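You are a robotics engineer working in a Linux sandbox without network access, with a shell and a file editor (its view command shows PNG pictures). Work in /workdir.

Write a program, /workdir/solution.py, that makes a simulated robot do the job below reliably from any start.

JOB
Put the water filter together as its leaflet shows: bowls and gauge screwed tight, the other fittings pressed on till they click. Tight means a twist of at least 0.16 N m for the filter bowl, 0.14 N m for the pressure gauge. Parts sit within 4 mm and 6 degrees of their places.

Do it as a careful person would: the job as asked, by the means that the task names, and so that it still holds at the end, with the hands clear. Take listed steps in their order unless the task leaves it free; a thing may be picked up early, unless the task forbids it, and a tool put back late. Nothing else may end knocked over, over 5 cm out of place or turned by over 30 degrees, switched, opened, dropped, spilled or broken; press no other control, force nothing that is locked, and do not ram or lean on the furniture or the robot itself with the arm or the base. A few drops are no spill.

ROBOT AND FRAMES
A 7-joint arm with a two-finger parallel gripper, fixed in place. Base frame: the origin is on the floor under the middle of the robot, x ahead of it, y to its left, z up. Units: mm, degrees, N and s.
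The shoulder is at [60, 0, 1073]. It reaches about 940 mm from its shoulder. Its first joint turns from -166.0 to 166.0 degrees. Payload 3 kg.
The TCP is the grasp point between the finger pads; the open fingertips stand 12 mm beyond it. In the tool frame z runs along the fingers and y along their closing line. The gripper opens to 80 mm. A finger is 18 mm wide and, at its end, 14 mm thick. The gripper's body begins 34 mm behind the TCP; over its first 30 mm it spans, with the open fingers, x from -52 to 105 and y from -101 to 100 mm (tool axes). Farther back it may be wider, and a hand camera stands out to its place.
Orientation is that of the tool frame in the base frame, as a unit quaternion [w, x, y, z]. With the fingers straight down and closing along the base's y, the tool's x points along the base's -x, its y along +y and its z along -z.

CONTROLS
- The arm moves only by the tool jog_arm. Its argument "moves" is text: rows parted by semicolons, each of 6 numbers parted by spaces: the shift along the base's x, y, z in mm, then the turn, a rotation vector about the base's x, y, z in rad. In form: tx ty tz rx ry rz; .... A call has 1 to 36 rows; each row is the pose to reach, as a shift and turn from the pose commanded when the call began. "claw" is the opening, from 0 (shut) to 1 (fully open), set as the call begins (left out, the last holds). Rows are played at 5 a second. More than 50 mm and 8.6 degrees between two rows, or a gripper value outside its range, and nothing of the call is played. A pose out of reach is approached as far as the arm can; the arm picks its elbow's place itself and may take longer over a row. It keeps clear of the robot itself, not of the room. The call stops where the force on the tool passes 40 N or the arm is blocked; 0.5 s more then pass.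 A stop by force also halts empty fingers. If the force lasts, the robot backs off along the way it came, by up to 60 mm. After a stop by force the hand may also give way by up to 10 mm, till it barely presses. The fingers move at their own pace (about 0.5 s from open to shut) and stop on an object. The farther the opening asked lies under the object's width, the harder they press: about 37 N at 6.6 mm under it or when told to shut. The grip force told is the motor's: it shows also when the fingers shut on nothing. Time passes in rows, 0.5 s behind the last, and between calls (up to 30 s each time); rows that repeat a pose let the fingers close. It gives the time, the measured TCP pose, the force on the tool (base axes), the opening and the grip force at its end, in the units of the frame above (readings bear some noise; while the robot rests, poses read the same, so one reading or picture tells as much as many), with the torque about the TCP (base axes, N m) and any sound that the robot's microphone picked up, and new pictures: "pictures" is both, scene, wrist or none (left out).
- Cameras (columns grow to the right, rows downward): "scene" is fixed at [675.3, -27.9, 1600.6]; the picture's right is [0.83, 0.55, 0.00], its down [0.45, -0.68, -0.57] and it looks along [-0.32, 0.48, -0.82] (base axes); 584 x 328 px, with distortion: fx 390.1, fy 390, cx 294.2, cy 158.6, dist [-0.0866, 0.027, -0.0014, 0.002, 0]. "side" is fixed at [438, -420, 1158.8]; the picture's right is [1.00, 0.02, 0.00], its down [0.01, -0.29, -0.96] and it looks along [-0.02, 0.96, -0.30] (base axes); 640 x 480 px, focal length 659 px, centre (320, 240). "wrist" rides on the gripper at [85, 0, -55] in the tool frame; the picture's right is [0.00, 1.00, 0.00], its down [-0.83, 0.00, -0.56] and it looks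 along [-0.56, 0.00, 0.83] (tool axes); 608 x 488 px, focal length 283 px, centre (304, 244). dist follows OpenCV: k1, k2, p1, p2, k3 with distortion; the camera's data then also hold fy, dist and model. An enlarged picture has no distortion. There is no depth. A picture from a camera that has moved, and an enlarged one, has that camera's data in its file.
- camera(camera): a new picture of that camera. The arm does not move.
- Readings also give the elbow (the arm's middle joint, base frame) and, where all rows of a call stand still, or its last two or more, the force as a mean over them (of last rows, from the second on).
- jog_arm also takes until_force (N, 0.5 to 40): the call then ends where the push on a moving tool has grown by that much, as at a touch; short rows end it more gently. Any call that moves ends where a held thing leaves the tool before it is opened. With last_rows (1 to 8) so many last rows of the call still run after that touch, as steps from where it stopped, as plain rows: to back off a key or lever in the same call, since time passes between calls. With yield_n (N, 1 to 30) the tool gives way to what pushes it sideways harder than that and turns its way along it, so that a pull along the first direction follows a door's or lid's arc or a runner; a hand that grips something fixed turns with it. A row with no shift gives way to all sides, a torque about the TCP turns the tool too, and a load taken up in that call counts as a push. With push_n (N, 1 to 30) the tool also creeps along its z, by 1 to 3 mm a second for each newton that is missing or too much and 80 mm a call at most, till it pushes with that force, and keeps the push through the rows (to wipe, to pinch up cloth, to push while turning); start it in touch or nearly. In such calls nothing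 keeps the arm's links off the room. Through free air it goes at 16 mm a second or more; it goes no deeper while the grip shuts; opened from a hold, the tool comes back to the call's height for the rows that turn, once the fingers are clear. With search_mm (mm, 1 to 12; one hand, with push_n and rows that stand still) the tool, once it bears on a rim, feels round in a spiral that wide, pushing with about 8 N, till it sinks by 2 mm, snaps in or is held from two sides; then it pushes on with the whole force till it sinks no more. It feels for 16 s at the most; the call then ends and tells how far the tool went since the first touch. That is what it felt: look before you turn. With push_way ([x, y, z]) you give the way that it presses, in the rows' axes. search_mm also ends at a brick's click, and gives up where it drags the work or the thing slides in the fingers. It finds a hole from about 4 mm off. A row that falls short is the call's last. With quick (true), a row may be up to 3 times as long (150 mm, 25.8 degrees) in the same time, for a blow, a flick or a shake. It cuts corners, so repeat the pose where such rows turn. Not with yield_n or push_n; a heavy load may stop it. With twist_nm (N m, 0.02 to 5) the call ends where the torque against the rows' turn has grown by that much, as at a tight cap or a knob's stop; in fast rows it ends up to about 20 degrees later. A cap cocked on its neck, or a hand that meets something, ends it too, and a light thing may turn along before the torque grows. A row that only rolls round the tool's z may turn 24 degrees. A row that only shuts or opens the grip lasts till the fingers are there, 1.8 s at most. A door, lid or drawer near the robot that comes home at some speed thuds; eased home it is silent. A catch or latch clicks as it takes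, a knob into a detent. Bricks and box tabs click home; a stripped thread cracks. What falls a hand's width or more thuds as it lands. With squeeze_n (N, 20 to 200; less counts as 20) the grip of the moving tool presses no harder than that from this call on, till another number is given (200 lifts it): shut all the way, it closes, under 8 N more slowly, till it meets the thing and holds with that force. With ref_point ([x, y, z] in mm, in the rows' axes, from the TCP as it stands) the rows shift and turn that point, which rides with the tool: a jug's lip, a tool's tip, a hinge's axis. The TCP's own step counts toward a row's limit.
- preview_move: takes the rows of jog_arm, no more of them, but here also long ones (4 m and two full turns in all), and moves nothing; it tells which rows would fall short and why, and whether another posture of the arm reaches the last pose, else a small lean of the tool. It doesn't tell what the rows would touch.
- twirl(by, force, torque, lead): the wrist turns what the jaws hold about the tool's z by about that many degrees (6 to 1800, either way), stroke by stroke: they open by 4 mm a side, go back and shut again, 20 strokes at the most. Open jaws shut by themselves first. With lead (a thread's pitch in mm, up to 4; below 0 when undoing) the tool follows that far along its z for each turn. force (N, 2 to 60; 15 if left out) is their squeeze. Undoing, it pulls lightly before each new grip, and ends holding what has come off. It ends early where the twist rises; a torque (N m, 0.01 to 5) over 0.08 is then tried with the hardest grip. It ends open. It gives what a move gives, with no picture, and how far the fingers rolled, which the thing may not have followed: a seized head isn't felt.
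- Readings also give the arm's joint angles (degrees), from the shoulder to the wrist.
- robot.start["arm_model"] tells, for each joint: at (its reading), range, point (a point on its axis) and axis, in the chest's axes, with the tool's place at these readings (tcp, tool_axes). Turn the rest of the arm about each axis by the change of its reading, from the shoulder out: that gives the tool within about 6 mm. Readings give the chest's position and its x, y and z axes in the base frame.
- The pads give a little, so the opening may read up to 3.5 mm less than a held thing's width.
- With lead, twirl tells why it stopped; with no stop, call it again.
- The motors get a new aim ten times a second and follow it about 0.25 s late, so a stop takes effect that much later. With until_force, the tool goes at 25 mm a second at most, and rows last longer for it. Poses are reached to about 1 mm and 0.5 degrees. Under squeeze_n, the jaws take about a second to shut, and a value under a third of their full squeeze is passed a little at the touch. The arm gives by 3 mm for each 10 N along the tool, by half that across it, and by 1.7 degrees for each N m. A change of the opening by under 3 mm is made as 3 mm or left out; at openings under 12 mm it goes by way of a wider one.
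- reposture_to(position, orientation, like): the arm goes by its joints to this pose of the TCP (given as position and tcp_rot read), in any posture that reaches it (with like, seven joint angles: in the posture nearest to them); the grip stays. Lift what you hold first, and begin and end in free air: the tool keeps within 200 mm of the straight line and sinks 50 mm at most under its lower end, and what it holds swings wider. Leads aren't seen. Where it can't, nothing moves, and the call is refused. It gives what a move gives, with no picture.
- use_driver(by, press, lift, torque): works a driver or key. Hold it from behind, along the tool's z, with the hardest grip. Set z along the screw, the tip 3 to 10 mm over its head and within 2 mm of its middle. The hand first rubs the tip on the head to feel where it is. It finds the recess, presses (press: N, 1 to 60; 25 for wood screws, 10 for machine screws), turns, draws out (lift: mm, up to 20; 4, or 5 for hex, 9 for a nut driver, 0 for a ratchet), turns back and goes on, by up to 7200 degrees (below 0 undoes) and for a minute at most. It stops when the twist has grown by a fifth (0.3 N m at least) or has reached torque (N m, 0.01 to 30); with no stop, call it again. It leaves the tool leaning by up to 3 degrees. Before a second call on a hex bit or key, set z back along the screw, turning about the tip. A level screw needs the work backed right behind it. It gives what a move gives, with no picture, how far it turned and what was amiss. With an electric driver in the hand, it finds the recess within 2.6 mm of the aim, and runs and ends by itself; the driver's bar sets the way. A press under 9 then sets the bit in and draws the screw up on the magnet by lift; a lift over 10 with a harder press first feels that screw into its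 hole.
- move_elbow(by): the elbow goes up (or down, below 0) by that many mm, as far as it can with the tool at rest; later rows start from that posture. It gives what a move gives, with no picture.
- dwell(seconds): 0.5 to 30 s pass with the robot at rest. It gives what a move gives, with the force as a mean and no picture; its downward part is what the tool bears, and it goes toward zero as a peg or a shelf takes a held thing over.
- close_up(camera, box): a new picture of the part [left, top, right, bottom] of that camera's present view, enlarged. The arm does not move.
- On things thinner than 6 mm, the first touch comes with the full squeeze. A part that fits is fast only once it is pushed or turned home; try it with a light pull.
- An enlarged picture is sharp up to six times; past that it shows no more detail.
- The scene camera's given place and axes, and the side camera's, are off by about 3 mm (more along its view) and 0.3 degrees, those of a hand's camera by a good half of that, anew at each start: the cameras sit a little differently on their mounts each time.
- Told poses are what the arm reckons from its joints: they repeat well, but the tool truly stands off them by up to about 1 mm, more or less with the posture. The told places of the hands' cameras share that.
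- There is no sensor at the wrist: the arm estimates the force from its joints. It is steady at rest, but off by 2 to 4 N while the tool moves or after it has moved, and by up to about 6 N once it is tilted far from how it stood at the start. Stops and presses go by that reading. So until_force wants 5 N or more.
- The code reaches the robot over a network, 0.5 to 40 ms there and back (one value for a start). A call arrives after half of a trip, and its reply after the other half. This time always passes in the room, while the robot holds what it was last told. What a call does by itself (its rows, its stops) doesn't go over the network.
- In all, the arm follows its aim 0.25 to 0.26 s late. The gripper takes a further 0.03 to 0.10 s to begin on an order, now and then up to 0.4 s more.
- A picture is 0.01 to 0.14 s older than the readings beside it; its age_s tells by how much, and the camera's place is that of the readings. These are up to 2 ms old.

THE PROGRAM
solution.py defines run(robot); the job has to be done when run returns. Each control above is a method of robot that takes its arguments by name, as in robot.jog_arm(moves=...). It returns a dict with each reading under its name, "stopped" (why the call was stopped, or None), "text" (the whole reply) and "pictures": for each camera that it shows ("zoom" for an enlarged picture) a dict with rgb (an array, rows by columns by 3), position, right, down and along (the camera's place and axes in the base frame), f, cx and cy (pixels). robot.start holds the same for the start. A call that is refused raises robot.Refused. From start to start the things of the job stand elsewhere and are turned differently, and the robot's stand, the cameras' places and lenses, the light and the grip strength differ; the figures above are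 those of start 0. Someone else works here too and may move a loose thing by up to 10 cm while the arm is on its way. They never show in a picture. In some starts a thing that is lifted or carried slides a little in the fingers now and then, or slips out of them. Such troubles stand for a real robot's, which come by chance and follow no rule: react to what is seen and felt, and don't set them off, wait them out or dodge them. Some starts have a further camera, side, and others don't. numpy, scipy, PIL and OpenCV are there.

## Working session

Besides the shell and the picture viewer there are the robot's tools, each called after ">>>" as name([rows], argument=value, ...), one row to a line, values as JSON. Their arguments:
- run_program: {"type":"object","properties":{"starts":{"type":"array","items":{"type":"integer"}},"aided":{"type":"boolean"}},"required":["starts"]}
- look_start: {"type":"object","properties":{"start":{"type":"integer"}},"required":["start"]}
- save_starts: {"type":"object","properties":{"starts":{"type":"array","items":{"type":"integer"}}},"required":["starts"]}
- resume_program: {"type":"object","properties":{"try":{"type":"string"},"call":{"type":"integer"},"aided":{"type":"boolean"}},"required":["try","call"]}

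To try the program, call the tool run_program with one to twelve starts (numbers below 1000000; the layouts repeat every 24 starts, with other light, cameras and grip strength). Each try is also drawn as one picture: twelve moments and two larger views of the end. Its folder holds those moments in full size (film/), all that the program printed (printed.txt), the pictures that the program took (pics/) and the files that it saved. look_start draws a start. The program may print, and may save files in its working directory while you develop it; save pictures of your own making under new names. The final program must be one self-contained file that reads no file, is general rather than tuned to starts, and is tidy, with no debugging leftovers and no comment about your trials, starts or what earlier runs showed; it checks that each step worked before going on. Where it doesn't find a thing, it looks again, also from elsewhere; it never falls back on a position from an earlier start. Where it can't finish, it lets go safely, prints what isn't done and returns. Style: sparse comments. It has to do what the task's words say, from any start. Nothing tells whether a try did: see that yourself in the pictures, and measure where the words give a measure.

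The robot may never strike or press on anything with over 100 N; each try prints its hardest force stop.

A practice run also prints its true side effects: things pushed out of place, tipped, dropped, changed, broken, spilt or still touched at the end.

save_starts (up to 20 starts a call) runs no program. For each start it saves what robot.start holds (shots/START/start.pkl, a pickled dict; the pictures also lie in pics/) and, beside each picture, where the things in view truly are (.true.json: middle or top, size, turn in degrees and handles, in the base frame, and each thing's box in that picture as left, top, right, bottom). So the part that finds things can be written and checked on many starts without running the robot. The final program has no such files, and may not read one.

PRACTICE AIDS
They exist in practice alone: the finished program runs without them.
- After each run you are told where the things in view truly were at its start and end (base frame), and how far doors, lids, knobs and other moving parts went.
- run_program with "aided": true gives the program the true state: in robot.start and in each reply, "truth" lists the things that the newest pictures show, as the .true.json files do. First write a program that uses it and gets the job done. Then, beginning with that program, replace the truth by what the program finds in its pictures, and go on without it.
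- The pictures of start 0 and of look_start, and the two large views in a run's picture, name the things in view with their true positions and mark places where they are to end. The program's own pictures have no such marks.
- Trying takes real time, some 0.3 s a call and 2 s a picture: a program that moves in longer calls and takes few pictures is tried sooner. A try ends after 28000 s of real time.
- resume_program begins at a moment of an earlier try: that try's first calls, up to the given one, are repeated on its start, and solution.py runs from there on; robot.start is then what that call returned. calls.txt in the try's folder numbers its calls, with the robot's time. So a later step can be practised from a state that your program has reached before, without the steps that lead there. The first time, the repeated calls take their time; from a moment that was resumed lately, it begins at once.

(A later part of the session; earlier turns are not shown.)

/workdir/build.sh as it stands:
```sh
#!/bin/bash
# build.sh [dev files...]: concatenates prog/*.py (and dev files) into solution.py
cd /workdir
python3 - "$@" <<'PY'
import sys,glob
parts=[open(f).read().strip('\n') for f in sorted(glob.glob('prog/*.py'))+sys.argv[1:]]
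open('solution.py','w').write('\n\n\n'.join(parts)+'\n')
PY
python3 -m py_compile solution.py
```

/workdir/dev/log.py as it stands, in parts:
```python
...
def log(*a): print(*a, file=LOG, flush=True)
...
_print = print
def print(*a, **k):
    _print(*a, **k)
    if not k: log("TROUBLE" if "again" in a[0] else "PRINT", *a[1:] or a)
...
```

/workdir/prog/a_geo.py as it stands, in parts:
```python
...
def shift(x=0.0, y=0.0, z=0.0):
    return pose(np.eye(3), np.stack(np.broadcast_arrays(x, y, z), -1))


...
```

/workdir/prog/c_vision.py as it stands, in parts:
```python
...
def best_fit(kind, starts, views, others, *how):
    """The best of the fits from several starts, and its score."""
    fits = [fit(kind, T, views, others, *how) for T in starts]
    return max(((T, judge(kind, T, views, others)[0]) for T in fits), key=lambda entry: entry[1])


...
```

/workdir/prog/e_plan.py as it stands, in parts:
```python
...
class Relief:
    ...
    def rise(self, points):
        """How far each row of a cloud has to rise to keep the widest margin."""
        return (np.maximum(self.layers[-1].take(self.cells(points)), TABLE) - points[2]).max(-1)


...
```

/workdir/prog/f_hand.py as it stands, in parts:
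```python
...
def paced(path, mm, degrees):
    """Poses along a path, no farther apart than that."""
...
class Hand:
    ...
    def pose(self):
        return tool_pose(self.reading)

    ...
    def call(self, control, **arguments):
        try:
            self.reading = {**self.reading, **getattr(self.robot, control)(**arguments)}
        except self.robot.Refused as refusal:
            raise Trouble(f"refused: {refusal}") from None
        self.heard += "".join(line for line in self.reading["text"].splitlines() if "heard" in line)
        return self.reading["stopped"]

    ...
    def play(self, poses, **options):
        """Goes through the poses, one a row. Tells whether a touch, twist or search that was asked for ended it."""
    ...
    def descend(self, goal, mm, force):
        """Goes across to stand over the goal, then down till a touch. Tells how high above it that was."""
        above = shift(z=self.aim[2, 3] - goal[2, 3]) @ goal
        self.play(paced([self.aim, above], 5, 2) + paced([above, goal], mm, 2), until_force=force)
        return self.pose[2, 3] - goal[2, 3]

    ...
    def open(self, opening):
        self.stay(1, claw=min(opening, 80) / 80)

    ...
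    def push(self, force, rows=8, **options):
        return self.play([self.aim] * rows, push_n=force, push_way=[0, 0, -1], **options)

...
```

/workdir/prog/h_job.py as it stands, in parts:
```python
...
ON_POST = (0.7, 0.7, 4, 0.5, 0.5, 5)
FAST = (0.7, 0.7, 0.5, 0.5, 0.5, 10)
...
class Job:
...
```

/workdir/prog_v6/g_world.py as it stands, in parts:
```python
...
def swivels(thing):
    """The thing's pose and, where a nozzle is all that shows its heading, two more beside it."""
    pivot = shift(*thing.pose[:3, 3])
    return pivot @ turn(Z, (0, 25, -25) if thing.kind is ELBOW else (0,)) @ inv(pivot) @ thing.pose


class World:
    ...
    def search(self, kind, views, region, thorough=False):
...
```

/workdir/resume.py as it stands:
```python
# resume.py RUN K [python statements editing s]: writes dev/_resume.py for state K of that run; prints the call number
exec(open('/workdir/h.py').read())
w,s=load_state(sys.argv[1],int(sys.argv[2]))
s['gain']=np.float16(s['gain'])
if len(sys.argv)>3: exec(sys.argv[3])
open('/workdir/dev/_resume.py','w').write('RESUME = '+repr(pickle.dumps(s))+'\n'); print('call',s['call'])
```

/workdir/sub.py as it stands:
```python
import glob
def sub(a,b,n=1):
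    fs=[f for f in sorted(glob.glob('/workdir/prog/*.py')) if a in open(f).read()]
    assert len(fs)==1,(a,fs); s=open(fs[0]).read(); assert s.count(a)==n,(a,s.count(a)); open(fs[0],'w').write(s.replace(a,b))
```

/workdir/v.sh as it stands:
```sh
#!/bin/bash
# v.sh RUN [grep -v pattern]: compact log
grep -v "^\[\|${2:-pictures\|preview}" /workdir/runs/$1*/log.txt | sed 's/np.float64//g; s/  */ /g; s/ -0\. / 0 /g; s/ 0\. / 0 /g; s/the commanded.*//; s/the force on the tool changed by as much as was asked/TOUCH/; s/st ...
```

```bash
cd /workdir && grep -A3 "#110 \|#140 " runs/066_start140/log.txt | grep -v "#" | cut -c1-150; grep -c "seal isn't in its place" runs/0[3-6]*/printed.txt | grep -v ":0"; ls -d runs/0[3-6]* | wc -l; python3 - <<'E'
import glob,re,collections
C=collections.Counter(); N=collections.Counter()
for f in sorted(glob.glob('/workdir/runs/0[3-6]*/log.txt')):
    cur=None
    for l in open(f):
        if l.startswith('deliver'): cur=l.strip(); N[cur]+=1; n=0
        elif l.startswith('['): cur=None
        elif cur and 'search_mm' in l:
            n+=1
            if n==1: C[cur]+=1
            if 'seal' in cur: print(f[14:27],re.search(r'#\d+',l)[0],re.search(r' p\[.*?\]',l)[0],re.search(r' w[\d.]+',l)[0],l.split('] ')[-1][:60].strip())
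for k in N: print(k,C[k],N[k])
E
```

```text
  follow filter base True score 0.78 share 0.59 moved [-0.4 -0.3 -0. ] 0.0 err [ 0.9 -0.9  0. ] tilt 0.0/0 yaw -64.9/-65.0
  in hand: err [-0.6 -0.   0.1] tilt 0.5/0 yaw 115.1/-154.0
--
  follow filter base True score 0.81 share 0.80 moved [-0.1  0.6  0. ] 0.1 err [-1.3  0.8  0. ] tilt 0.0/0 yaw -64.8/-65.0
  in hand: err [ -1.9   0.  -15.9] tilt 0.5/15 yaw -19.6/-151.0
runs/066_start140/printed.txt:3
86
030_start72/l #96  p[448.0, 575.6, 796.4]  w28.7 Tz-0.1 w28.7 q3 -10.2
030_start72/l #109  p[511.4, 516.5, 796.9]  w28.9 Tz0.13 w28.9 q3 -10.3 stopped in row 8: it sank and bears ag
030_start72/l #121  p[571.1, 459.1, 798.1]  w28.5 Tz0.13 w28.5 q3 9.6 stopped in row 8: it sank and bears agai
030_start73/l #35  p[724.4, 159.6, 796.0]  w28.8 Tz-0.01 w28.8 q3 13.0 stopped in row 8: it sank and bears ag
030_start73/l #47  p[714.8, 75.2, 795.8]  w28.8 Tz0.05 w28.8 q3 19.5
030_start73/l #59  p[704.6, -11.9, 796.1]  w28.6 Tz-0.22 w28.6 q3 -0.8
030_start77/l #22  p[420.3, 544.8, 796.1]  w29.2 Tz0.16 w29.2 q3 -40.7 stopped in row 8: it sank and bears ag
030_start78/l #41  p[451.0, 436.7, 793.7]  w28.8 Tz0.03 w28.8 q3 16.7 stopped in row 8: it sank and bears aga
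030_start78/l #73  p[512.5, 377.7, 794.4]  w29.9 Tz0.14 w29.9 q3 24.0 stopped in row 8: it sank and bears aga
030_start78/l #86  p[573.1, 317.0, 795.8]  w28.8 Tz0.04 w28.8 q3 17.8 stopped in row 8: it sank and bears aga
030_start80/l #21  p[452.8, 510.3, 797.6]  w29.5 Tz0.07 w29.5 q3 3.1 stopped in row 8: it sank and bears agai
030_start80/l #33  p[514.9, 449.5, 796.4]  w28.4 Tz-0.08 w28.4 q3 -26.2 stopped in row 8: it sank and bears a
030_start80/l #45  p[569.0, 384.4, 796.4]  w28.8 Tz0.06 w28.8 q3 -18.4
030_start81/l #40  p[287.0, 578.6, 796.2]  w28.9 Tz-0.07 w28.9 q3 1.4 stopped in row 8: it sank and bears aga
030_start81/l #72  p[348.5, 521.6, 796.5]  w29.6 Tz0.01 w29.6 q3 -23.6 stopped in row 8: it sank and bears ag
030_start81/l #84  p[410.8, 466.2, 797.8]  w28.5 Tz0.05 w28.5 q3 -31.4 stopped in row 8: it sank and bears ag
035_start75/l #88  p[427.7, 674.6, 795.4]  w29.8 stopped in row 8: it sank and bears again, or is held from t
035_start76/l #73  p[310.4, 651.9, 796.6]  w28.6 stopped in row 8: it sank and bears again, or is held from t
035_start76/l #87  p[369.7, 590.8, 795.4]  w30.1 stopped in row 8: it sank and bears again, or is held from t
035_start76/l #101  p[431.8, 529.5, 798.4]  w29.6 stopped in row 8: it sank and bears again, or is held from t
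035_start79/l #27  p[452.5, 579.2, 798.8]  w28.5 stopped in row 8: it sank and bears again, or is held from t
035_start79/l #41  p[509.9, 518.1, 796.7]  w28.8 
035_start79/l #57  p[571.2, 456.3, 796.6]  w29.4 stopped in row 8: it sank and bears again, or is held from t
035_start82/l #29  p[413.8, 432.8, 816.1]  w29.6 stopped in row 8: it sank and bears again, or is held from t
035_start82/l #43  p[473.6, 494.0, 796.2]  w29.0 stopped in row 8: it sank and bears again, or is held from t
035_start82/l #115  p[529.8, 554.7, 796.2]  w29.6 stopped in row 8: it sank and bears again, or is held from t
035_start83/l #57  p[417.5, 616.1, 797.1]  w28.6 stopped in row 8: it sank and bears again, or is held from t
035_start83/l #71  p[478.1, 555.8, 797.7]  w29.8 stopped in row 8: it sank and bears again, or is held from t
035_start83/l #86  p[537.6, 494.9, 796.6]  w29.8 stopped in row 8: it sank and bears again, or is held from t
035_start84/l #29  p[358.8, 546.0, 796.3]  w29.6 stopped in row 8: it sank and bears again, or is held from t
035_start84/l #45  p[422.2, 486.7, 793.9]  w30.0 stopped in row 8: it sank and bears again, or is held from t
037_start85/l #26  p[417.3, 678.4, 793.7]  w29.0 stopped in row 8: it sank and bears again, or is held from t
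037_start85/l #40  p[474.1, 618.3, 796.5]  w29.2 stopped in row 8: it sank and bears again, or is held from t
037_start85/l #55  p[532.1, 551.8, 796.6]  w29.2 stopped in row 8: it sank and bears again, or is held from t
037_start86/l #26  p[724.4, 60.2, 796.7]  w29.2 stopped in row 8: it sank and bears again, or is held from t
037_start86/l #40  p[714.3, -23.5, 794.6]  w29.0 stopped in row 8: it sank and bears again, or is held from t
037_start86/l #54  p[708.9, -109.3, 796.5]  w29.5 stopped in row 8: it sank and bears again, or is held from t
037_start88/l #28  p[379.4, 648.5, 796.8]  w28.6 stopped in row 8: it sank and bears again, or is held from t
037_start88/l #42  p[441.8, 590.2, 792.5]  w29.4 stopped in row 8: it sank and bears again, or is held from t
037_start88/l #57  p[505.1, 527.4, 798.2]  w29.6 stopped in row 8: it sank and bears again, or is held from t
037_start89/l #26  p[413.2, 542.9, 796.3]  w29.4 
037_start89/l #40  p[476.1, 483.1, 819.9]  w29.2 stopped in row 8: it sank and bears again, or is held from t
037_start89/l #78  p[536.5, 423.6, 796.3]  w29.6 stopped in row 8: it sank and bears again, or is held from t
037_start90/l #28  p[453.6, 578.5, 793.3]  w30.1 stopped in row 8: it sank and bears again, or is held from t
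037_start90/l #42  p[512.5, 520.0, 796.2]  w29.8 stopped in row 8: it sank and bears again, or is held from t
037_start90/l #56  p[573.1, 456.7, 796.4]  w28.6 stopped in row 8: it sank and bears again, or is held from t
037_start93/l #26  p[364.1, 575.9, 795.5]  w30.0 stopped in row 8: it sank and bears again, or is held from t
037_start93/l #40  p[432.2, 520.1, 795.6]  w28.9 stopped in row 8: it sank and bears again, or is held from t
037_start93/l #54  p[495.9, 465.2, 797.0]  w28.5 stopped in row 8: it sank and bears again, or is held from t
037_start95/l #27  p[434.3, 737.8, 795.7]  w30.1 stopped in row 8: it sank and bears again, or is held from t
037_start95/l #41  p[466.6, 658.7, 794.6]  w30.0 stopped in row 8: it sank and bears again, or is held from t
037_start95/l #55  p[498.1, 580.5, 796.9]  w28.8 stopped in row 8: it sank and bears again, or is held from t
039_start100/ #27  p[312.2, 650.4, 796.3]  w28.6 stopped in row 8: it sank and bears again, or is held from t
039_start100/ #41  p[371.9, 590.6, 796.3]  w29.6 stopped in row 8: it sank and bears again, or is held from t
039_start100/ #55  p[430.1, 530.7, 796.4]  w29.6 stopped in row 8: it sank and bears again, or is held from t
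039_start103/ #59  p[453.4, 580.8, 798.2]  w28.5 stopped in row 8: it sank and bears again, or is held from t
039_start103/ #128  p[513.9, 521.5, 796.1]  w29.6 stopped in row 8: it sank and bears again, or is held from t
039_start99/l #32  p[428.5, 675.3, 793.6]  w28.8 stopped in row 8: it sank and bears again, or is held from t
039_start99/l #46  p[486.3, 610.7, 795.6]  w29.4 stopped in row 8: it sank and bears again, or is held from t
039_start99/l #88  p[544.2, 547.1, 798.0]  w29.8 stopped in row 8: it sank and bears again, or is held from t
044_start103/ #26  p[452.8, 580.4, 798.8]  w28.5 stopped in row 8: it sank and bears again, or is held from t
044_start103/ #40  p[512.8, 523.0, 796.3]  w28.9 stopped in row 8: it sank and bears again, or is held from t
044_start103/ #54  p[573.2, 459.9, 796.0]  w28.9 stopped in row 8: it sank and bears again, or is held from t
044_start209/ #26  p[417.7, 545.1, 796.4]  w29.4 stopped in row 8: it sank and bears again, or is held from t
044_start209/ #40  p[476.2, 484.3, 796.1]  w29.1 stopped in row 8: it sank and bears again, or is held from t
044_start209/ #54  p[537.0, 423.4, 797.2]  w29.7 stopped in row 8: it sank and bears again, or is held from t
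044_start218/ #53  p[622.7, -358.6, 795.8]  w28.9 stopped in row 8: it sank and bears again, or is held from t
044_start218/ #92  p[565.2, -420.9, 795.7]  w28.9 stopped in row 8: it sank and bears again, or is held from t
044_start218/ #106  p[510.3, -483.3, 793.6]  w28.9 stopped in row 8: it sank and bears again, or is held from t
044_start227/ #26  p[417.8, 615.4, 793.8]  w30.3 stopped in row 8: it sank and bears again, or is held from t
044_start227/ #40  p[478.2, 555.8, 796.5]  w29.9 stopped in row 8: it sank and bears again, or is held from t
044_start227/ #54  p[537.5, 495.6, 796.4]  w29.9 stopped in row 8: it sank and bears again, or is held from t
044_start234/ #28  p[454.8, 579.6, 794.1]  w29.9 stopped in row 8: it sank and bears again, or is held from t
044_start234/ #42  p[514.0, 521.7, 796.5]  w29.9 stopped in row 8: it sank and bears again, or is held from t
044_start234/ #56  p[572.6, 457.9, 796.6]  w29.9 
044_start239/ #27  p[432.1, 736.9, 794.7]  w29.2 stopped in row 8: it sank and bears again, or is held from t
044_start239/ #41  p[466.6, 658.0, 814.6]  w30.0 stopped in row 8: it sank and bears again, or is held from t
048_start106/ #26  p[414.1, 431.3, 796.0]  w29.7 stopped in row 8: it sank and bears again, or is held from t
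048_start106/ #40  p[474.7, 489.9, 796.4]  w28.8 stopped in row 8: it sank and bears again, or is held from t
048_start106/ #55  p[531.3, 554.5, 797.2]  w28.5 stopped in row 8: it sank and bears again, or is held from t
048_start110/ #26  p[724.6, 60.5, 796.8]  w28.7 stopped in row 8: it sank and bears again, or is held from t
048_start110/ #40  p[715.7, -22.6, 793.6]  w29.0 stopped in row 8: it sank and bears again, or is held from t
048_start110/ #54  p[707.5, -107.5, 796.0]  w29.6 stopped in row 8: it sank and bears again, or is held from t
048_start113/ #26  p[418.2, 543.7, 796.8]  w29.2 stopped in row 8: it sank and bears again, or is held from t
048_start113/ #40  p[476.8, 484.3, 798.3]  w28.9 stopped in row 8: it sank and bears again, or is held from t
048_start116/ #88  p[426.9, 611.5, 796.3]  w29.8 stopped in row 8: it sank and bears again, or is held from t
048_start116/ #102  p[502.9, 572.4, 794.0]  w28.8 stopped in row 8: it sank and bears again, or is held from t
048_start118/ #52  p[421.8, 591.8, 796.8]  w29.8 stopped in row 8: it sank and bears again, or is held from t
048_start118/ #66  p[486.4, 536.1, 796.5]  w28.7 stopped in row 8: it sank and bears again, or is held from t
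048_start118/ #80  p[552.1, 482.1, 796.4]  w29.8 stopped in row 8: it sank and bears again, or is held from t
048_start208/ #28  p[380.4, 644.4, 796.1]  w28.8 
048_start208/ #42  p[440.7, 586.5, 794.3]  w29.8 stopped in row 8: it sank and bears again, or is held from t
048_start208/ #58  p[505.7, 527.3, 797.6]  w29.8 stopped in row 8: it sank and bears again, or is held from t
048_start211/ #28  p[347.9, 685.1, 793.8]  w28.9 stopped in row 8: it sank and bears again, or is held from t
048_start211/ #42  p[407.7, 625.2, 796.7]  w29.8 stopped in row 8: it sank and bears again, or is held from t
048_start211/ #56  p[466.6, 565.8, 796.5]  w29.6 stopped in row 8: it sank and bears again, or is held from t
048_start222/ #61  p[514.2, 377.9, 796.0]  w28.8 stopped in row 8: it sank and bears again, or is held from t
066_start120/ #27  p[451.6, 578.6, 796.7]  w29.2 stopped in row 8: it sank and bears again, or is held from t
066_start120/ #41  p[508.6, 517.2, 795.7]  w29.4 
066_start120/ #56  p[571.4, 456.7, 796.1]  w29.0 stopped in row 8: it sank and bears again, or is held from t
066_start121/ #26  p[724.0, 157.1, 793.8]  w30.0 stopped in row 8: it sank and bears again, or is held from t
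066_start121/ #40  p[714.6, 75.3, 794.6]  w28.9 
066_start121/ #54  p[708.3, -11.8, 794.2]  w30.0 stopped in row 8: it sank and bears again, or is held from t
066_start123/ #26  p[426.3, 677.1, 793.1]  w28.9 
066_start123/ #40  p[483.6, 612.4, 796.7]  w29.6 stopped in row 8: it sank and bears again, or is held from t
066_start123/ #54  p[542.4, 548.9, 797.4]  w29.6 stopped in row 8: it sank and bears again, or is held from t
066_start124/ #27  p[308.5, 649.6, 795.8]  w28.5 
066_start124/ #41  p[370.9, 587.3, 795.9]  w29.8 stopped in row 8: it sank and bears again, or is held from t
066_start124/ #55  p[430.4, 529.3, 793.8]  w29.8 stopped in row 8: it sank and bears again, or is held from t
066_start125/ #26  p[417.4, 546.3, 796.3]  w29.5 stopped in row 8: it sank and bears again, or is held from t
066_start125/ #40  p[476.2, 485.3, 796.1]  w29.5 stopped in row 8: it sank and bears again, or is held from t
066_start125/ #54  p[538.6, 423.2, 793.9]  w29.8 stopped in row 8: it sank and bears again, or is held from t
066_start128/ #27  p[453.7, 509.2, 796.4]  w29.2 stopped in row 8: it sank and bears again, or is held from t
066_start128/ #41  p[513.9, 450.1, 796.3]  w28.6 stopped in row 8: it sank and bears again, or is held from t
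066_start132/ #28  p[358.2, 544.6, 797.2]  w29.6 stopped in row 8: it sank and bears again, or is held from t
066_start132/ #43  p[420.2, 486.9, 794.0]  w30.0 stopped in row 8: it sank and bears again, or is held from t
066_start132/ #57  p[484.4, 429.3, 796.5]  w28.6 stopped in row 8: it sank and bears again, or is held from t
066_start133/ #26  p[419.7, 680.4, 795.8]  w29.2 stopped in row 8: it sank and bears again, or is held from t
066_start133/ #40  p[473.2, 618.4, 793.8]  w28.8 stopped in row 8: it sank and bears again, or is held from t
066_start133/ #54  p[527.9, 553.2, 798.0]  w28.4 stopped in row 8: it sank and bears again, or is held from t
066_start135/ #50  p[394.7, 607.9, 796.8]  w28.6 stopped in row 8: it sank and bears again, or is held from t
066_start135/ #64  p[467.2, 563.9, 796.8]  w29.2 stopped in row 8: it sank and bears again, or is held from t
066_start135/ #101  p[536.5, 518.3, 794.8]  w29.9 stopped in row 8: it sank and bears again, or is held from t
066_start140/ #98  p[446.6, 636.9, 795.5]  w28.7 stopped in row 8: it sank and bears again, or is held from t
066_start140/ #113  p[482.9, 558.8, 820.5]  w29.6 stopped in row 8: it sank and bears again, or is held from t
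066_start140/ #143  p[481.4, 560.2, 804.3]  w31.4 stopped in row 8: it sank and bears again, or is held from t
066_start140/ #173  p[482.9, 559.5, 805.0]  w30.0 stopped in row 8: it sank and bears again, or is held from t
066_start140/ #227  p[483.1, 559.7, 795.8]  w28.9 stopped in row 8: it sank and bears again, or is held from t
066_start140/ #242  p[516.2, 478.8, 795.0]  w28.9 
066_start141/ #49  p[365.3, 571.2, 792.7]  w29.0 
066_start141/ #63  p[430.3, 516.5, 796.6]  w28.5 stopped in row 8: it sank and bears again, or is held from t
066_start141/ #77  p[495.8, 462.5, 795.8]  w29.7 stopped in row 8: it sank and bears again, or is held from t
deliver seal seat 132 159
deliver carbon cartridge seat 2 48
deliver ceramic cartridge seat 2 49
deliver sediment cartridge seat 4 49
deliver filter bowl table 0 117
deliver filter bowl seat 13 138
deliver pressure gauge seat 8 41
deliver drain cap seat 12 41
deliver tap knob seat 25 48
deliver inlet elbow table 0 68
deliver inlet elbow seat 26 44
deliver ceramic cartridge table 0 10
deliver spout seat 10 47
deliver sediment cartridge table 0 5
deliver spout stub 0 6
deliver carbon cartridge table 0 3
deliver tap knob table 0 7
deliver pressure gauge table 0 9
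deliver drain cap table 0 7
deliver spout table 0 5
deliver seal table 0 2
deliver filter base table 0 6
```

```bash
cd /workdir && export OMP_NUM_THREADS=1 && grep -n "^\[1[0-9]\]" runs/066_start140/log.txt | head -5; cat > dev/x.py <<'E'
def say(h, name):
    h.call("camera", camera="scene")
    _print(name, h.pose[:3, 3], h.reading["ft_force"], h.width, [(t["centre"], t["tilt"]) for t in h.reading["truth"] if "seal" in t["name"] and t["centre"][0] > 470])


def run(robot):
    job = Job(robot); h = job.hand
    say(h, "start")
    for k in range(2):
        _print(h.descend(shift(z=794.5 - h.aim[2, 3]) @ h.aim, 3, 6)); say(h, "descend")
        _print(h.push(10, search_mm=5)); say(h, "push")
    h.open(40); h.rise(60); say(h, "open")
E
grep -B1 "^deliver seal" runs/066_start140/log.txt | head -5; sed -n '/^Seat\|^class Seat/,$p' prog/b_things.py
```

```text
99:[10] call 86 cpu 157
108:[11] call 93 cpu 159
118:[12] call 100 cpu 160
122:[13] call 101 cpu 160
131:[14] call 108 cpu 161
[11] call 93 cpu 159
deliver seal seat
--
[14] call 108 cpu 161
deliver seal seat
class Seat:
    """A part's place on the base. It meets its post `lead_in` above that, its thread `thread` above."""
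    kind: Kind
    place: np.ndarray
    lead_in: float
    thread: float = 0.0
    turns: float = 0.0
    clicks: bool = False


def front_seat(kind, colour, heading=0, **how):
    return Seat(kind, shift(STUBS[colour], FRONT_ROW, DECK) @ turn(Z, heading), 14, **how)


STEPS = [
    [Seat(SEAL, shift(x, BACK_ROW, NECK), 32) for x in POSTS.values()],
    [Seat(kind, shift(x, BACK_ROW, NECK + 12), 20) for kind, x in zip((SEDIMENT, CARBON, CERAMIC), POSTS.values())],
    [Seat(BOWL, shift(x, BACK_ROW, DECK), 16, thread=8, turns=2) for x in sorted(POSTS.values(), key=abs)],
    [front_seat(GAUGE, "black", thread=6, turns=3)],
    [front_seat(CAP, "red", clicks=True)],
    [front_seat(KNOB, "green", clicks=True), front_seat(ELBOW, "blue", 180, clicks=True)],
    [front_seat(SPOUT, "white", clicks=True)],
]
SEATS = [seat for step in STEPS for seat in step]
PARTS = [CERAMIC, SEDIMENT, CARBON, BOWL, SEAL, KNOB, CAP, ELBOW, GAUGE, SPOUT]

LEAN = shift(z=5) @ turn(X, 61)
LEAFLET = Kind("leaflet", [Solid(LEAN @ shift(195, 12, -1), np.array([10, 10, 1]), colour="white")],
               [block((-210, 0, -3), (210, 297, 0)).moved(LEAN), block((-210, 20, 0), (210, 193, 25))],
               edges=[edge for k, edge in enumerate(border(block((-210, 0, -3), (210, 90, 0)).moved(LEAN), "white"))
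                      if k != 2],
               count=2, slack=7, sure=0.65, headings=180)
LIDS = [Kind("jar lid", [post(27.5, 0, 16, colour)], count=8, is_round=True) for colour in ("red", "yellow")]


def fingers(opening):
    """Solids that cover the two fingers, in the tool's frame."""
    pad = block((-9, 0, -7), (9, 14, 12))
    shank = block((-10.5, -7, -12), (10.5, 7, 10)).moved(shift(y=13, z=-13) @ turn(X, 35))
    root = block((-11, 8, -34), (11, 27, -18))
    return [solid.moved(turn(Z, side) @ shift(y=opening / 2)) for side in (0, 180) for solid in (pad, shank, root)]


PALM = block((-19, -100, -55), (19, 100, -36))
HAND = [block((-21, -102, -55), (21, 102, -34)), block((-26, -102, -78), (26, 102, -55)),
        block((-31, -96, -105), (31, 96, -78)), block((-52, -17, -82), (-29, 17, -40)),
        block((-15, -15, -12), (15, 15, 12)).moved(shift(93, 0, -66) @ turn(Y, -34)),
        rod(7, (30, 0, -93), (84, 0, -71)), post(45, -165, -105), block((-40, -90, -146), (40, -30, -106))]
```

```bash
cd /workdir && export OMP_NUM_THREADS=1 && python3 resume.py 066_start140 14 && ./build.sh dev/log.py dev/_resume.py dev/x.py
```

```text
call 108
```

>>> resume_program(try="066_start140", call=113, aided=true)

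```text
start 140: the program ran to its end; ended at 277 s after 12 calls; force stops 0; side effects: none; picture: runs/070_start140/film.png
truly, at the start (base frame, mm): filter base middle [460.0, 608.0, 770.0], turned -45.0 degrees; cartridge seal middle [200.0, 522.0, 736.0], turned -62.0 degrees; sediment cartridge middle [148.0, 648.0, 777.0], turned 31.0 degrees; cartridge seal middle [362.0, 748.0, 736.0], turned 95.0 degrees; carbon cartridge middle [335.0, 821.0, 777.0], turned 111.0 degrees; cartridge seal middle [199.0, 703.0, 736.0], turned 107.0 degrees; ceramic cartridge middle [283.0, 707.0, 777.0], turned -47.0 degrees; filter bowl middle [604.0, 663.0, 758.0], turned -69.0 degrees; filter bowl middle [638.0, 465.0, 758.0], turned 125.0 degrees; filter bowl middle [516.0, 384.0, 758.0], turned -46.0 degrees; inlet elbow middle [425.0, 804.0, 740.0], turned -20.0 degrees; pressure gauge middle [284.0, 516.0, 744.0], turned -30.0 degrees; drain cap middle [343.0, 548.0, 740.0], turned -136.0 degrees; tap knob middle [367.0, 471.0, 742.0], turned 100.0 degrees; filter spout middle [427.0, 342.0, 815.0], turned -59.0 degrees; spout holder middle [425.0, 345.0, 743.0], turned -59.0 degrees
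truly, at the end (base frame, mm): filter base middle [459.0, 547.0, 770.0], turned -65.0 degrees; cartridge seal middle [447.0, 636.0, 784.0], turned -177.0 degrees; sediment cartridge middle [148.0, 648.0, 777.0], turned 31.0 degrees; cartridge seal middle [362.0, 748.0, 736.0], turned 95.0 degrees; carbon cartridge middle [335.0, 821.0, 777.0], turned 111.0 degrees; cartridge seal middle [483.0, 558.0, 784.0], turned -150.0 degrees; ceramic cartridge middle [283.0, 707.0, 777.0], turned -47.0 degrees; filter bowl middle [604.0, 663.0, 758.0], turned -69.0 degrees; filter bowl middle [638.0, 465.0, 758.0], turned 125.0 degrees; filter bowl middle [300.0, 598.0, 796.0], turned 152.0 degrees; inlet elbow middle [425.0, 804.0, 740.0], turned -20.0 degrees; pressure gauge middle [284.0, 516.0, 744.0], turned -30.0 degrees; drain cap middle [343.0, 548.0, 740.0], turned -136.0 degrees; tap knob middle [367.0, 471.0, 742.0], turned 100.0 degrees; filter spout middle [427.0, 342.0, 815.0], turned -59.0 degrees; spout holder middle [425.0, 345.0, 743.0], turned -59.0 degrees
start [482.9 558.7 820.4] [0.1, 0.2, -1.1] 29.6 [([483.0, 559.0, 809.0], 17)]
25.899999999999977
descend [483.  558.7 820.4] [0.0, -0.3, -0.6] 29.6 [([483.0, 559.0, 809.0], 17)]
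True
push [481.9 560.9 795.4] [-0.4, -0.9, 0.3] 29.6 [([483.0, 560.0, 784.0], 0)]
0.8999999999999773
descend [481.9 560.9 795.4] [-0.9, -1.6, 2.9] 29.6 [([483.0, 560.0, 784.0], 0)]
True
push [481.5 559.  795.4] [-0.3, -0.3, -0.2] 29.6 [([483.0, 558.0, 784.0], 0)]
open [481.2 559.9 855.3] [-1.7, -1.0, -1.6] 39.7 [([483.0, 558.0, 784.0], 0)]
```

```bash
cd /workdir && export OMP_NUM_THREADS=1 && cat > e.py <<'E'
from sub import sub
sub('''            if hand.descend(shift(z=depth) @ tool, 3, 6) + depth < 4.5 or hand.push(force, search_mm=5):
                return
            if hand.pose[2, 3] - tool[2, 3] < (seat.lead_in - seat.thread) / 2:
                return
''','''            if hand.descend(shift(z=depth) @ tool, 3, 6) + depth < 4.5:
                return
            found = hand.push(force, search_mm=5)
            if found and seat.is_fast or hand.pose[2, 3] - tool[2, 3] < (seat.lead_in - seat.thread) / 2:
                return
''')
sub('''    clicks: bool = False

''','''    clicks: bool = False

    @property
    def is_fast(self):
        return self.clicks or self.turns > 0

''')
sub('''        thing.pose, fast = place, seat.clicks or seat.turns
        T, score = best_fit(thing.kind, swivels(thing), views, others, 6, FAST if fast else ON_POST, place)
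''','''        thing.pose = place
        T, score = best_fit(thing.kind, swivels(thing), views, others, 6, FAST if seat.is_fast else ON_POST, place)
''')
sub("if shown and not fast and (","if shown and not seat.is_fast and (")
E
python3 e.py; for r in 141 120; do W=150 ./v.sh 066_start$r | grep -B7 "caught\|between the" | sed 's/ q\[[-0-9 ]*\]//'; echo; done; cat prog/d_arm.py
```

```text
take seal at [172.9 488.3 736. ] -> seat cost 0.6 lean 00 grip 0
 #16 n1 {claw: 0.5} p[302.6 374.6 1100.0] F[-1.4 2.5 0.5] w40.0 g0 
 #18 n33 {} p[172.4 488.7 814.1] F[-0.7 0.4 0.4] w40.0 g0 
 follow seal True score 0.91 share 1.00 moved [ 0.5 -0.2 0 ] 0.0 err [ 1.4 -0.9 0 ] tilt 0.0/0 yaw -0.0/-78.0
 #20 n15 {uf: 8} p[173.1 488.5 748.3] F[-1.5 0.0 0.4] w40.0 g0 
 #21 n4 {claw: 0 squeeze_n: 20} p[173.1 488.4 748.4] F[-1.5 0.0 0.4] w0.0 g36 
 #22 n1 {claw: 0.5} p[173.1 488.4 748.4] F[-1.3 0.0 0.4] w40.0 g0 
TROUBLE the seal wasnt caught

 base True score 0.54 share 0.26 moved [-0.3 -0.1 0 ] 0.0 err [-0.8 0 0 ] tilt 0.0/0 yaw -45.0/-45.0
 fit seat filter bowl score 0.52>0.68 share 0.72 by [ 0.6 1.5 -0.6] [ 0.4 -0.5 0 ] err [ 0.1 0.1 -0.6] tilt 0.6/0 yaw -45.0/45.0
take filter bowl at [730.6 457.1 758.5] -> table cost 10.5 lean 150 grip 3
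 #272 n1 {claw: 0.84} p[451.3 577.6 940.5] F[1.7 -0.8 0.0] w66.9 g0 
 #274 n12 {} p[730.2 457.2 826.1] F[2.4 0.6 -0.6] w66.9 g0 
 follow filter bowl True score 0.76 share 0.85 moved [0.8 2. 0 ] 0.3 err [0.1 1. 0.5] tilt 90.0/90 yaw -57.9/122.0
 #276 n14 {uf: 8} p[731.0 458.9 764.8] F[-1.4 1.9 1.3] w66.9 g0 
TROUBLE the filter bowl doesnt fit between the fingers

# ---------------------------------------------------------------- the arm

class Arm:
    """The arm's kinematics, for many postures (in rad) at once."""

    def __init__(self, start):
        model = start["arm_model"]
        self.at = np.radians(model["at"])
        self.low, self.high = np.radians(model["range"]).T + np.radians([[4], [-4]])
        self.low[3] = np.radians(38)
        self.axes = unit(np.array(model["axis"], float))
        self.points = np.array(model["point"], float) + start["chest position"]
        self.shoulder = self.points[1]
        self.mishaps = []
        self.tool = np.eye(4)
        self.tool = inv(self.forward(np.radians([start["joint angles"]]))[0][0]) @ tool_pose(start)

    def over(self, spot, height):
        """A frame in easy reach at that height over the table near the spot, its x away from the shoulder."""
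        out = spot - self.shoulder[:2]
        return shift(*self.shoulder[:2], TABLE + height) @ turn(Z, heading(out)) @ shift(np.clip(norm(out), 450, 680))

    def forward(self, q):
        """The tool's poses, and the joints' points and axes."""
        R, t = np.tile(np.eye(3), (len(q), 1, 1)), np.zeros((len(q), 3))
        points, axes = [], []
        for point, axis, change in zip(self.points, self.axes, (q - self.at).T[..., None, None]):
            points.append(R @ point + t)
            axes.append(R @ axis)
            K = np.cross(np.eye(3), axis)
            R = R @ (np.eye(3) + np.sin(change) * K + (1 - np.cos(change)) * (K @ K))
            t = points[-1] - R @ point
        return pose(R, t) @ self.tool, np.stack(points, 1), np.stack(axes, 1)

    def postures(self, tools):
        """Elbow-up postures for these tool poses, and which of them get there."""
        wrist = tools[:, :3, 3] - 207 * tools[:, :3, 2] - self.shoulder
        q = np.tile(np.radians([0, 20, 0, 110, 0, 50, 0]), (len(tools), 1))
        q[:, 0] = np.arctan2(wrist[:, 1], wrist[:, 0])
        R = (inv(self.forward(q)[0]) @ tools)[:, :3, :3]
        middle = (self.low[6] + self.high[6]) / 2
        roll = np.arctan2(R[:, 1, 0] - R[:, 0, 1], R[:, 0, 0] + R[:, 1, 1])
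        q[:, 6] = (roll - middle + np.pi) % (2 * np.pi) - np.pi + middle
        for _ in range(12):
            now, points, axes = self.forward(q)
            off = np.cross(now[:, :3, :3], tools[:, :3, :3], axis=1).sum(2) / 2
            miss = np.hstack([(tools[:, :3, 3] - now[:, :3, 3]) / 300, off])
            J = np.concatenate([np.cross(axes, now[:, None, :3, 3] - points) / 300, axes], 2)
            J[:, 2] = 0
            move = (J @ np.linalg.solve(J.transpose(0, 2, 1) @ J + 1e-3 * np.eye(6), miss[..., None]))[..., 0]
            q = np.clip(q + move / np.maximum(1, 1.5 * np.abs(move).max(1, keepdims=True)), self.low, self.high)
        return q, norm(miss, axis=1) < 0.004

    def strain(self, q):
        """A cost for joints near their limits and for a wrist that is nearly straight."""
        room = np.degrees(np.minimum(q - self.low, self.high - q))
        return (2 * np.clip(1 - room / [20, 20, 20, 25, 20, 55, 25], 0, 1) ** 2).sum(1) + (
            np.clip(np.degrees(np.abs(q[:, 4])) / 45 - 1, 0, 2) ** 2)
```

```bash
cd /workdir && export OMP_NUM_THREADS=1 && cat > e.py <<'E'
from sub import sub
sub('''        """Goes across to stand over the goal, then down till a touch. Tells how high above it that was."""''','''        """Goes across to stand over the goal, then down. Tells how high above it a touch ended that."""''')
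sub('''        self.play(paced([self.aim, above], 5, 2) + paced([above, goal], mm, 2), until_force=force)
        return self.pose[2, 3] - goal[2, 3]
''','''        touched = self.play(paced([self.aim, above], 5, 2) + paced([above, goal], mm, 2), until_force=force)
        return self.pose[2, 3] - goal[2, 3] if touched else 0
''')
E
python3 e.py; ./build.sh dev/log.py; cp -r prog prog_v7; df -h /workdir | tail -1
```

```text
/dev/vda        252G   22G   61G  27% /
```

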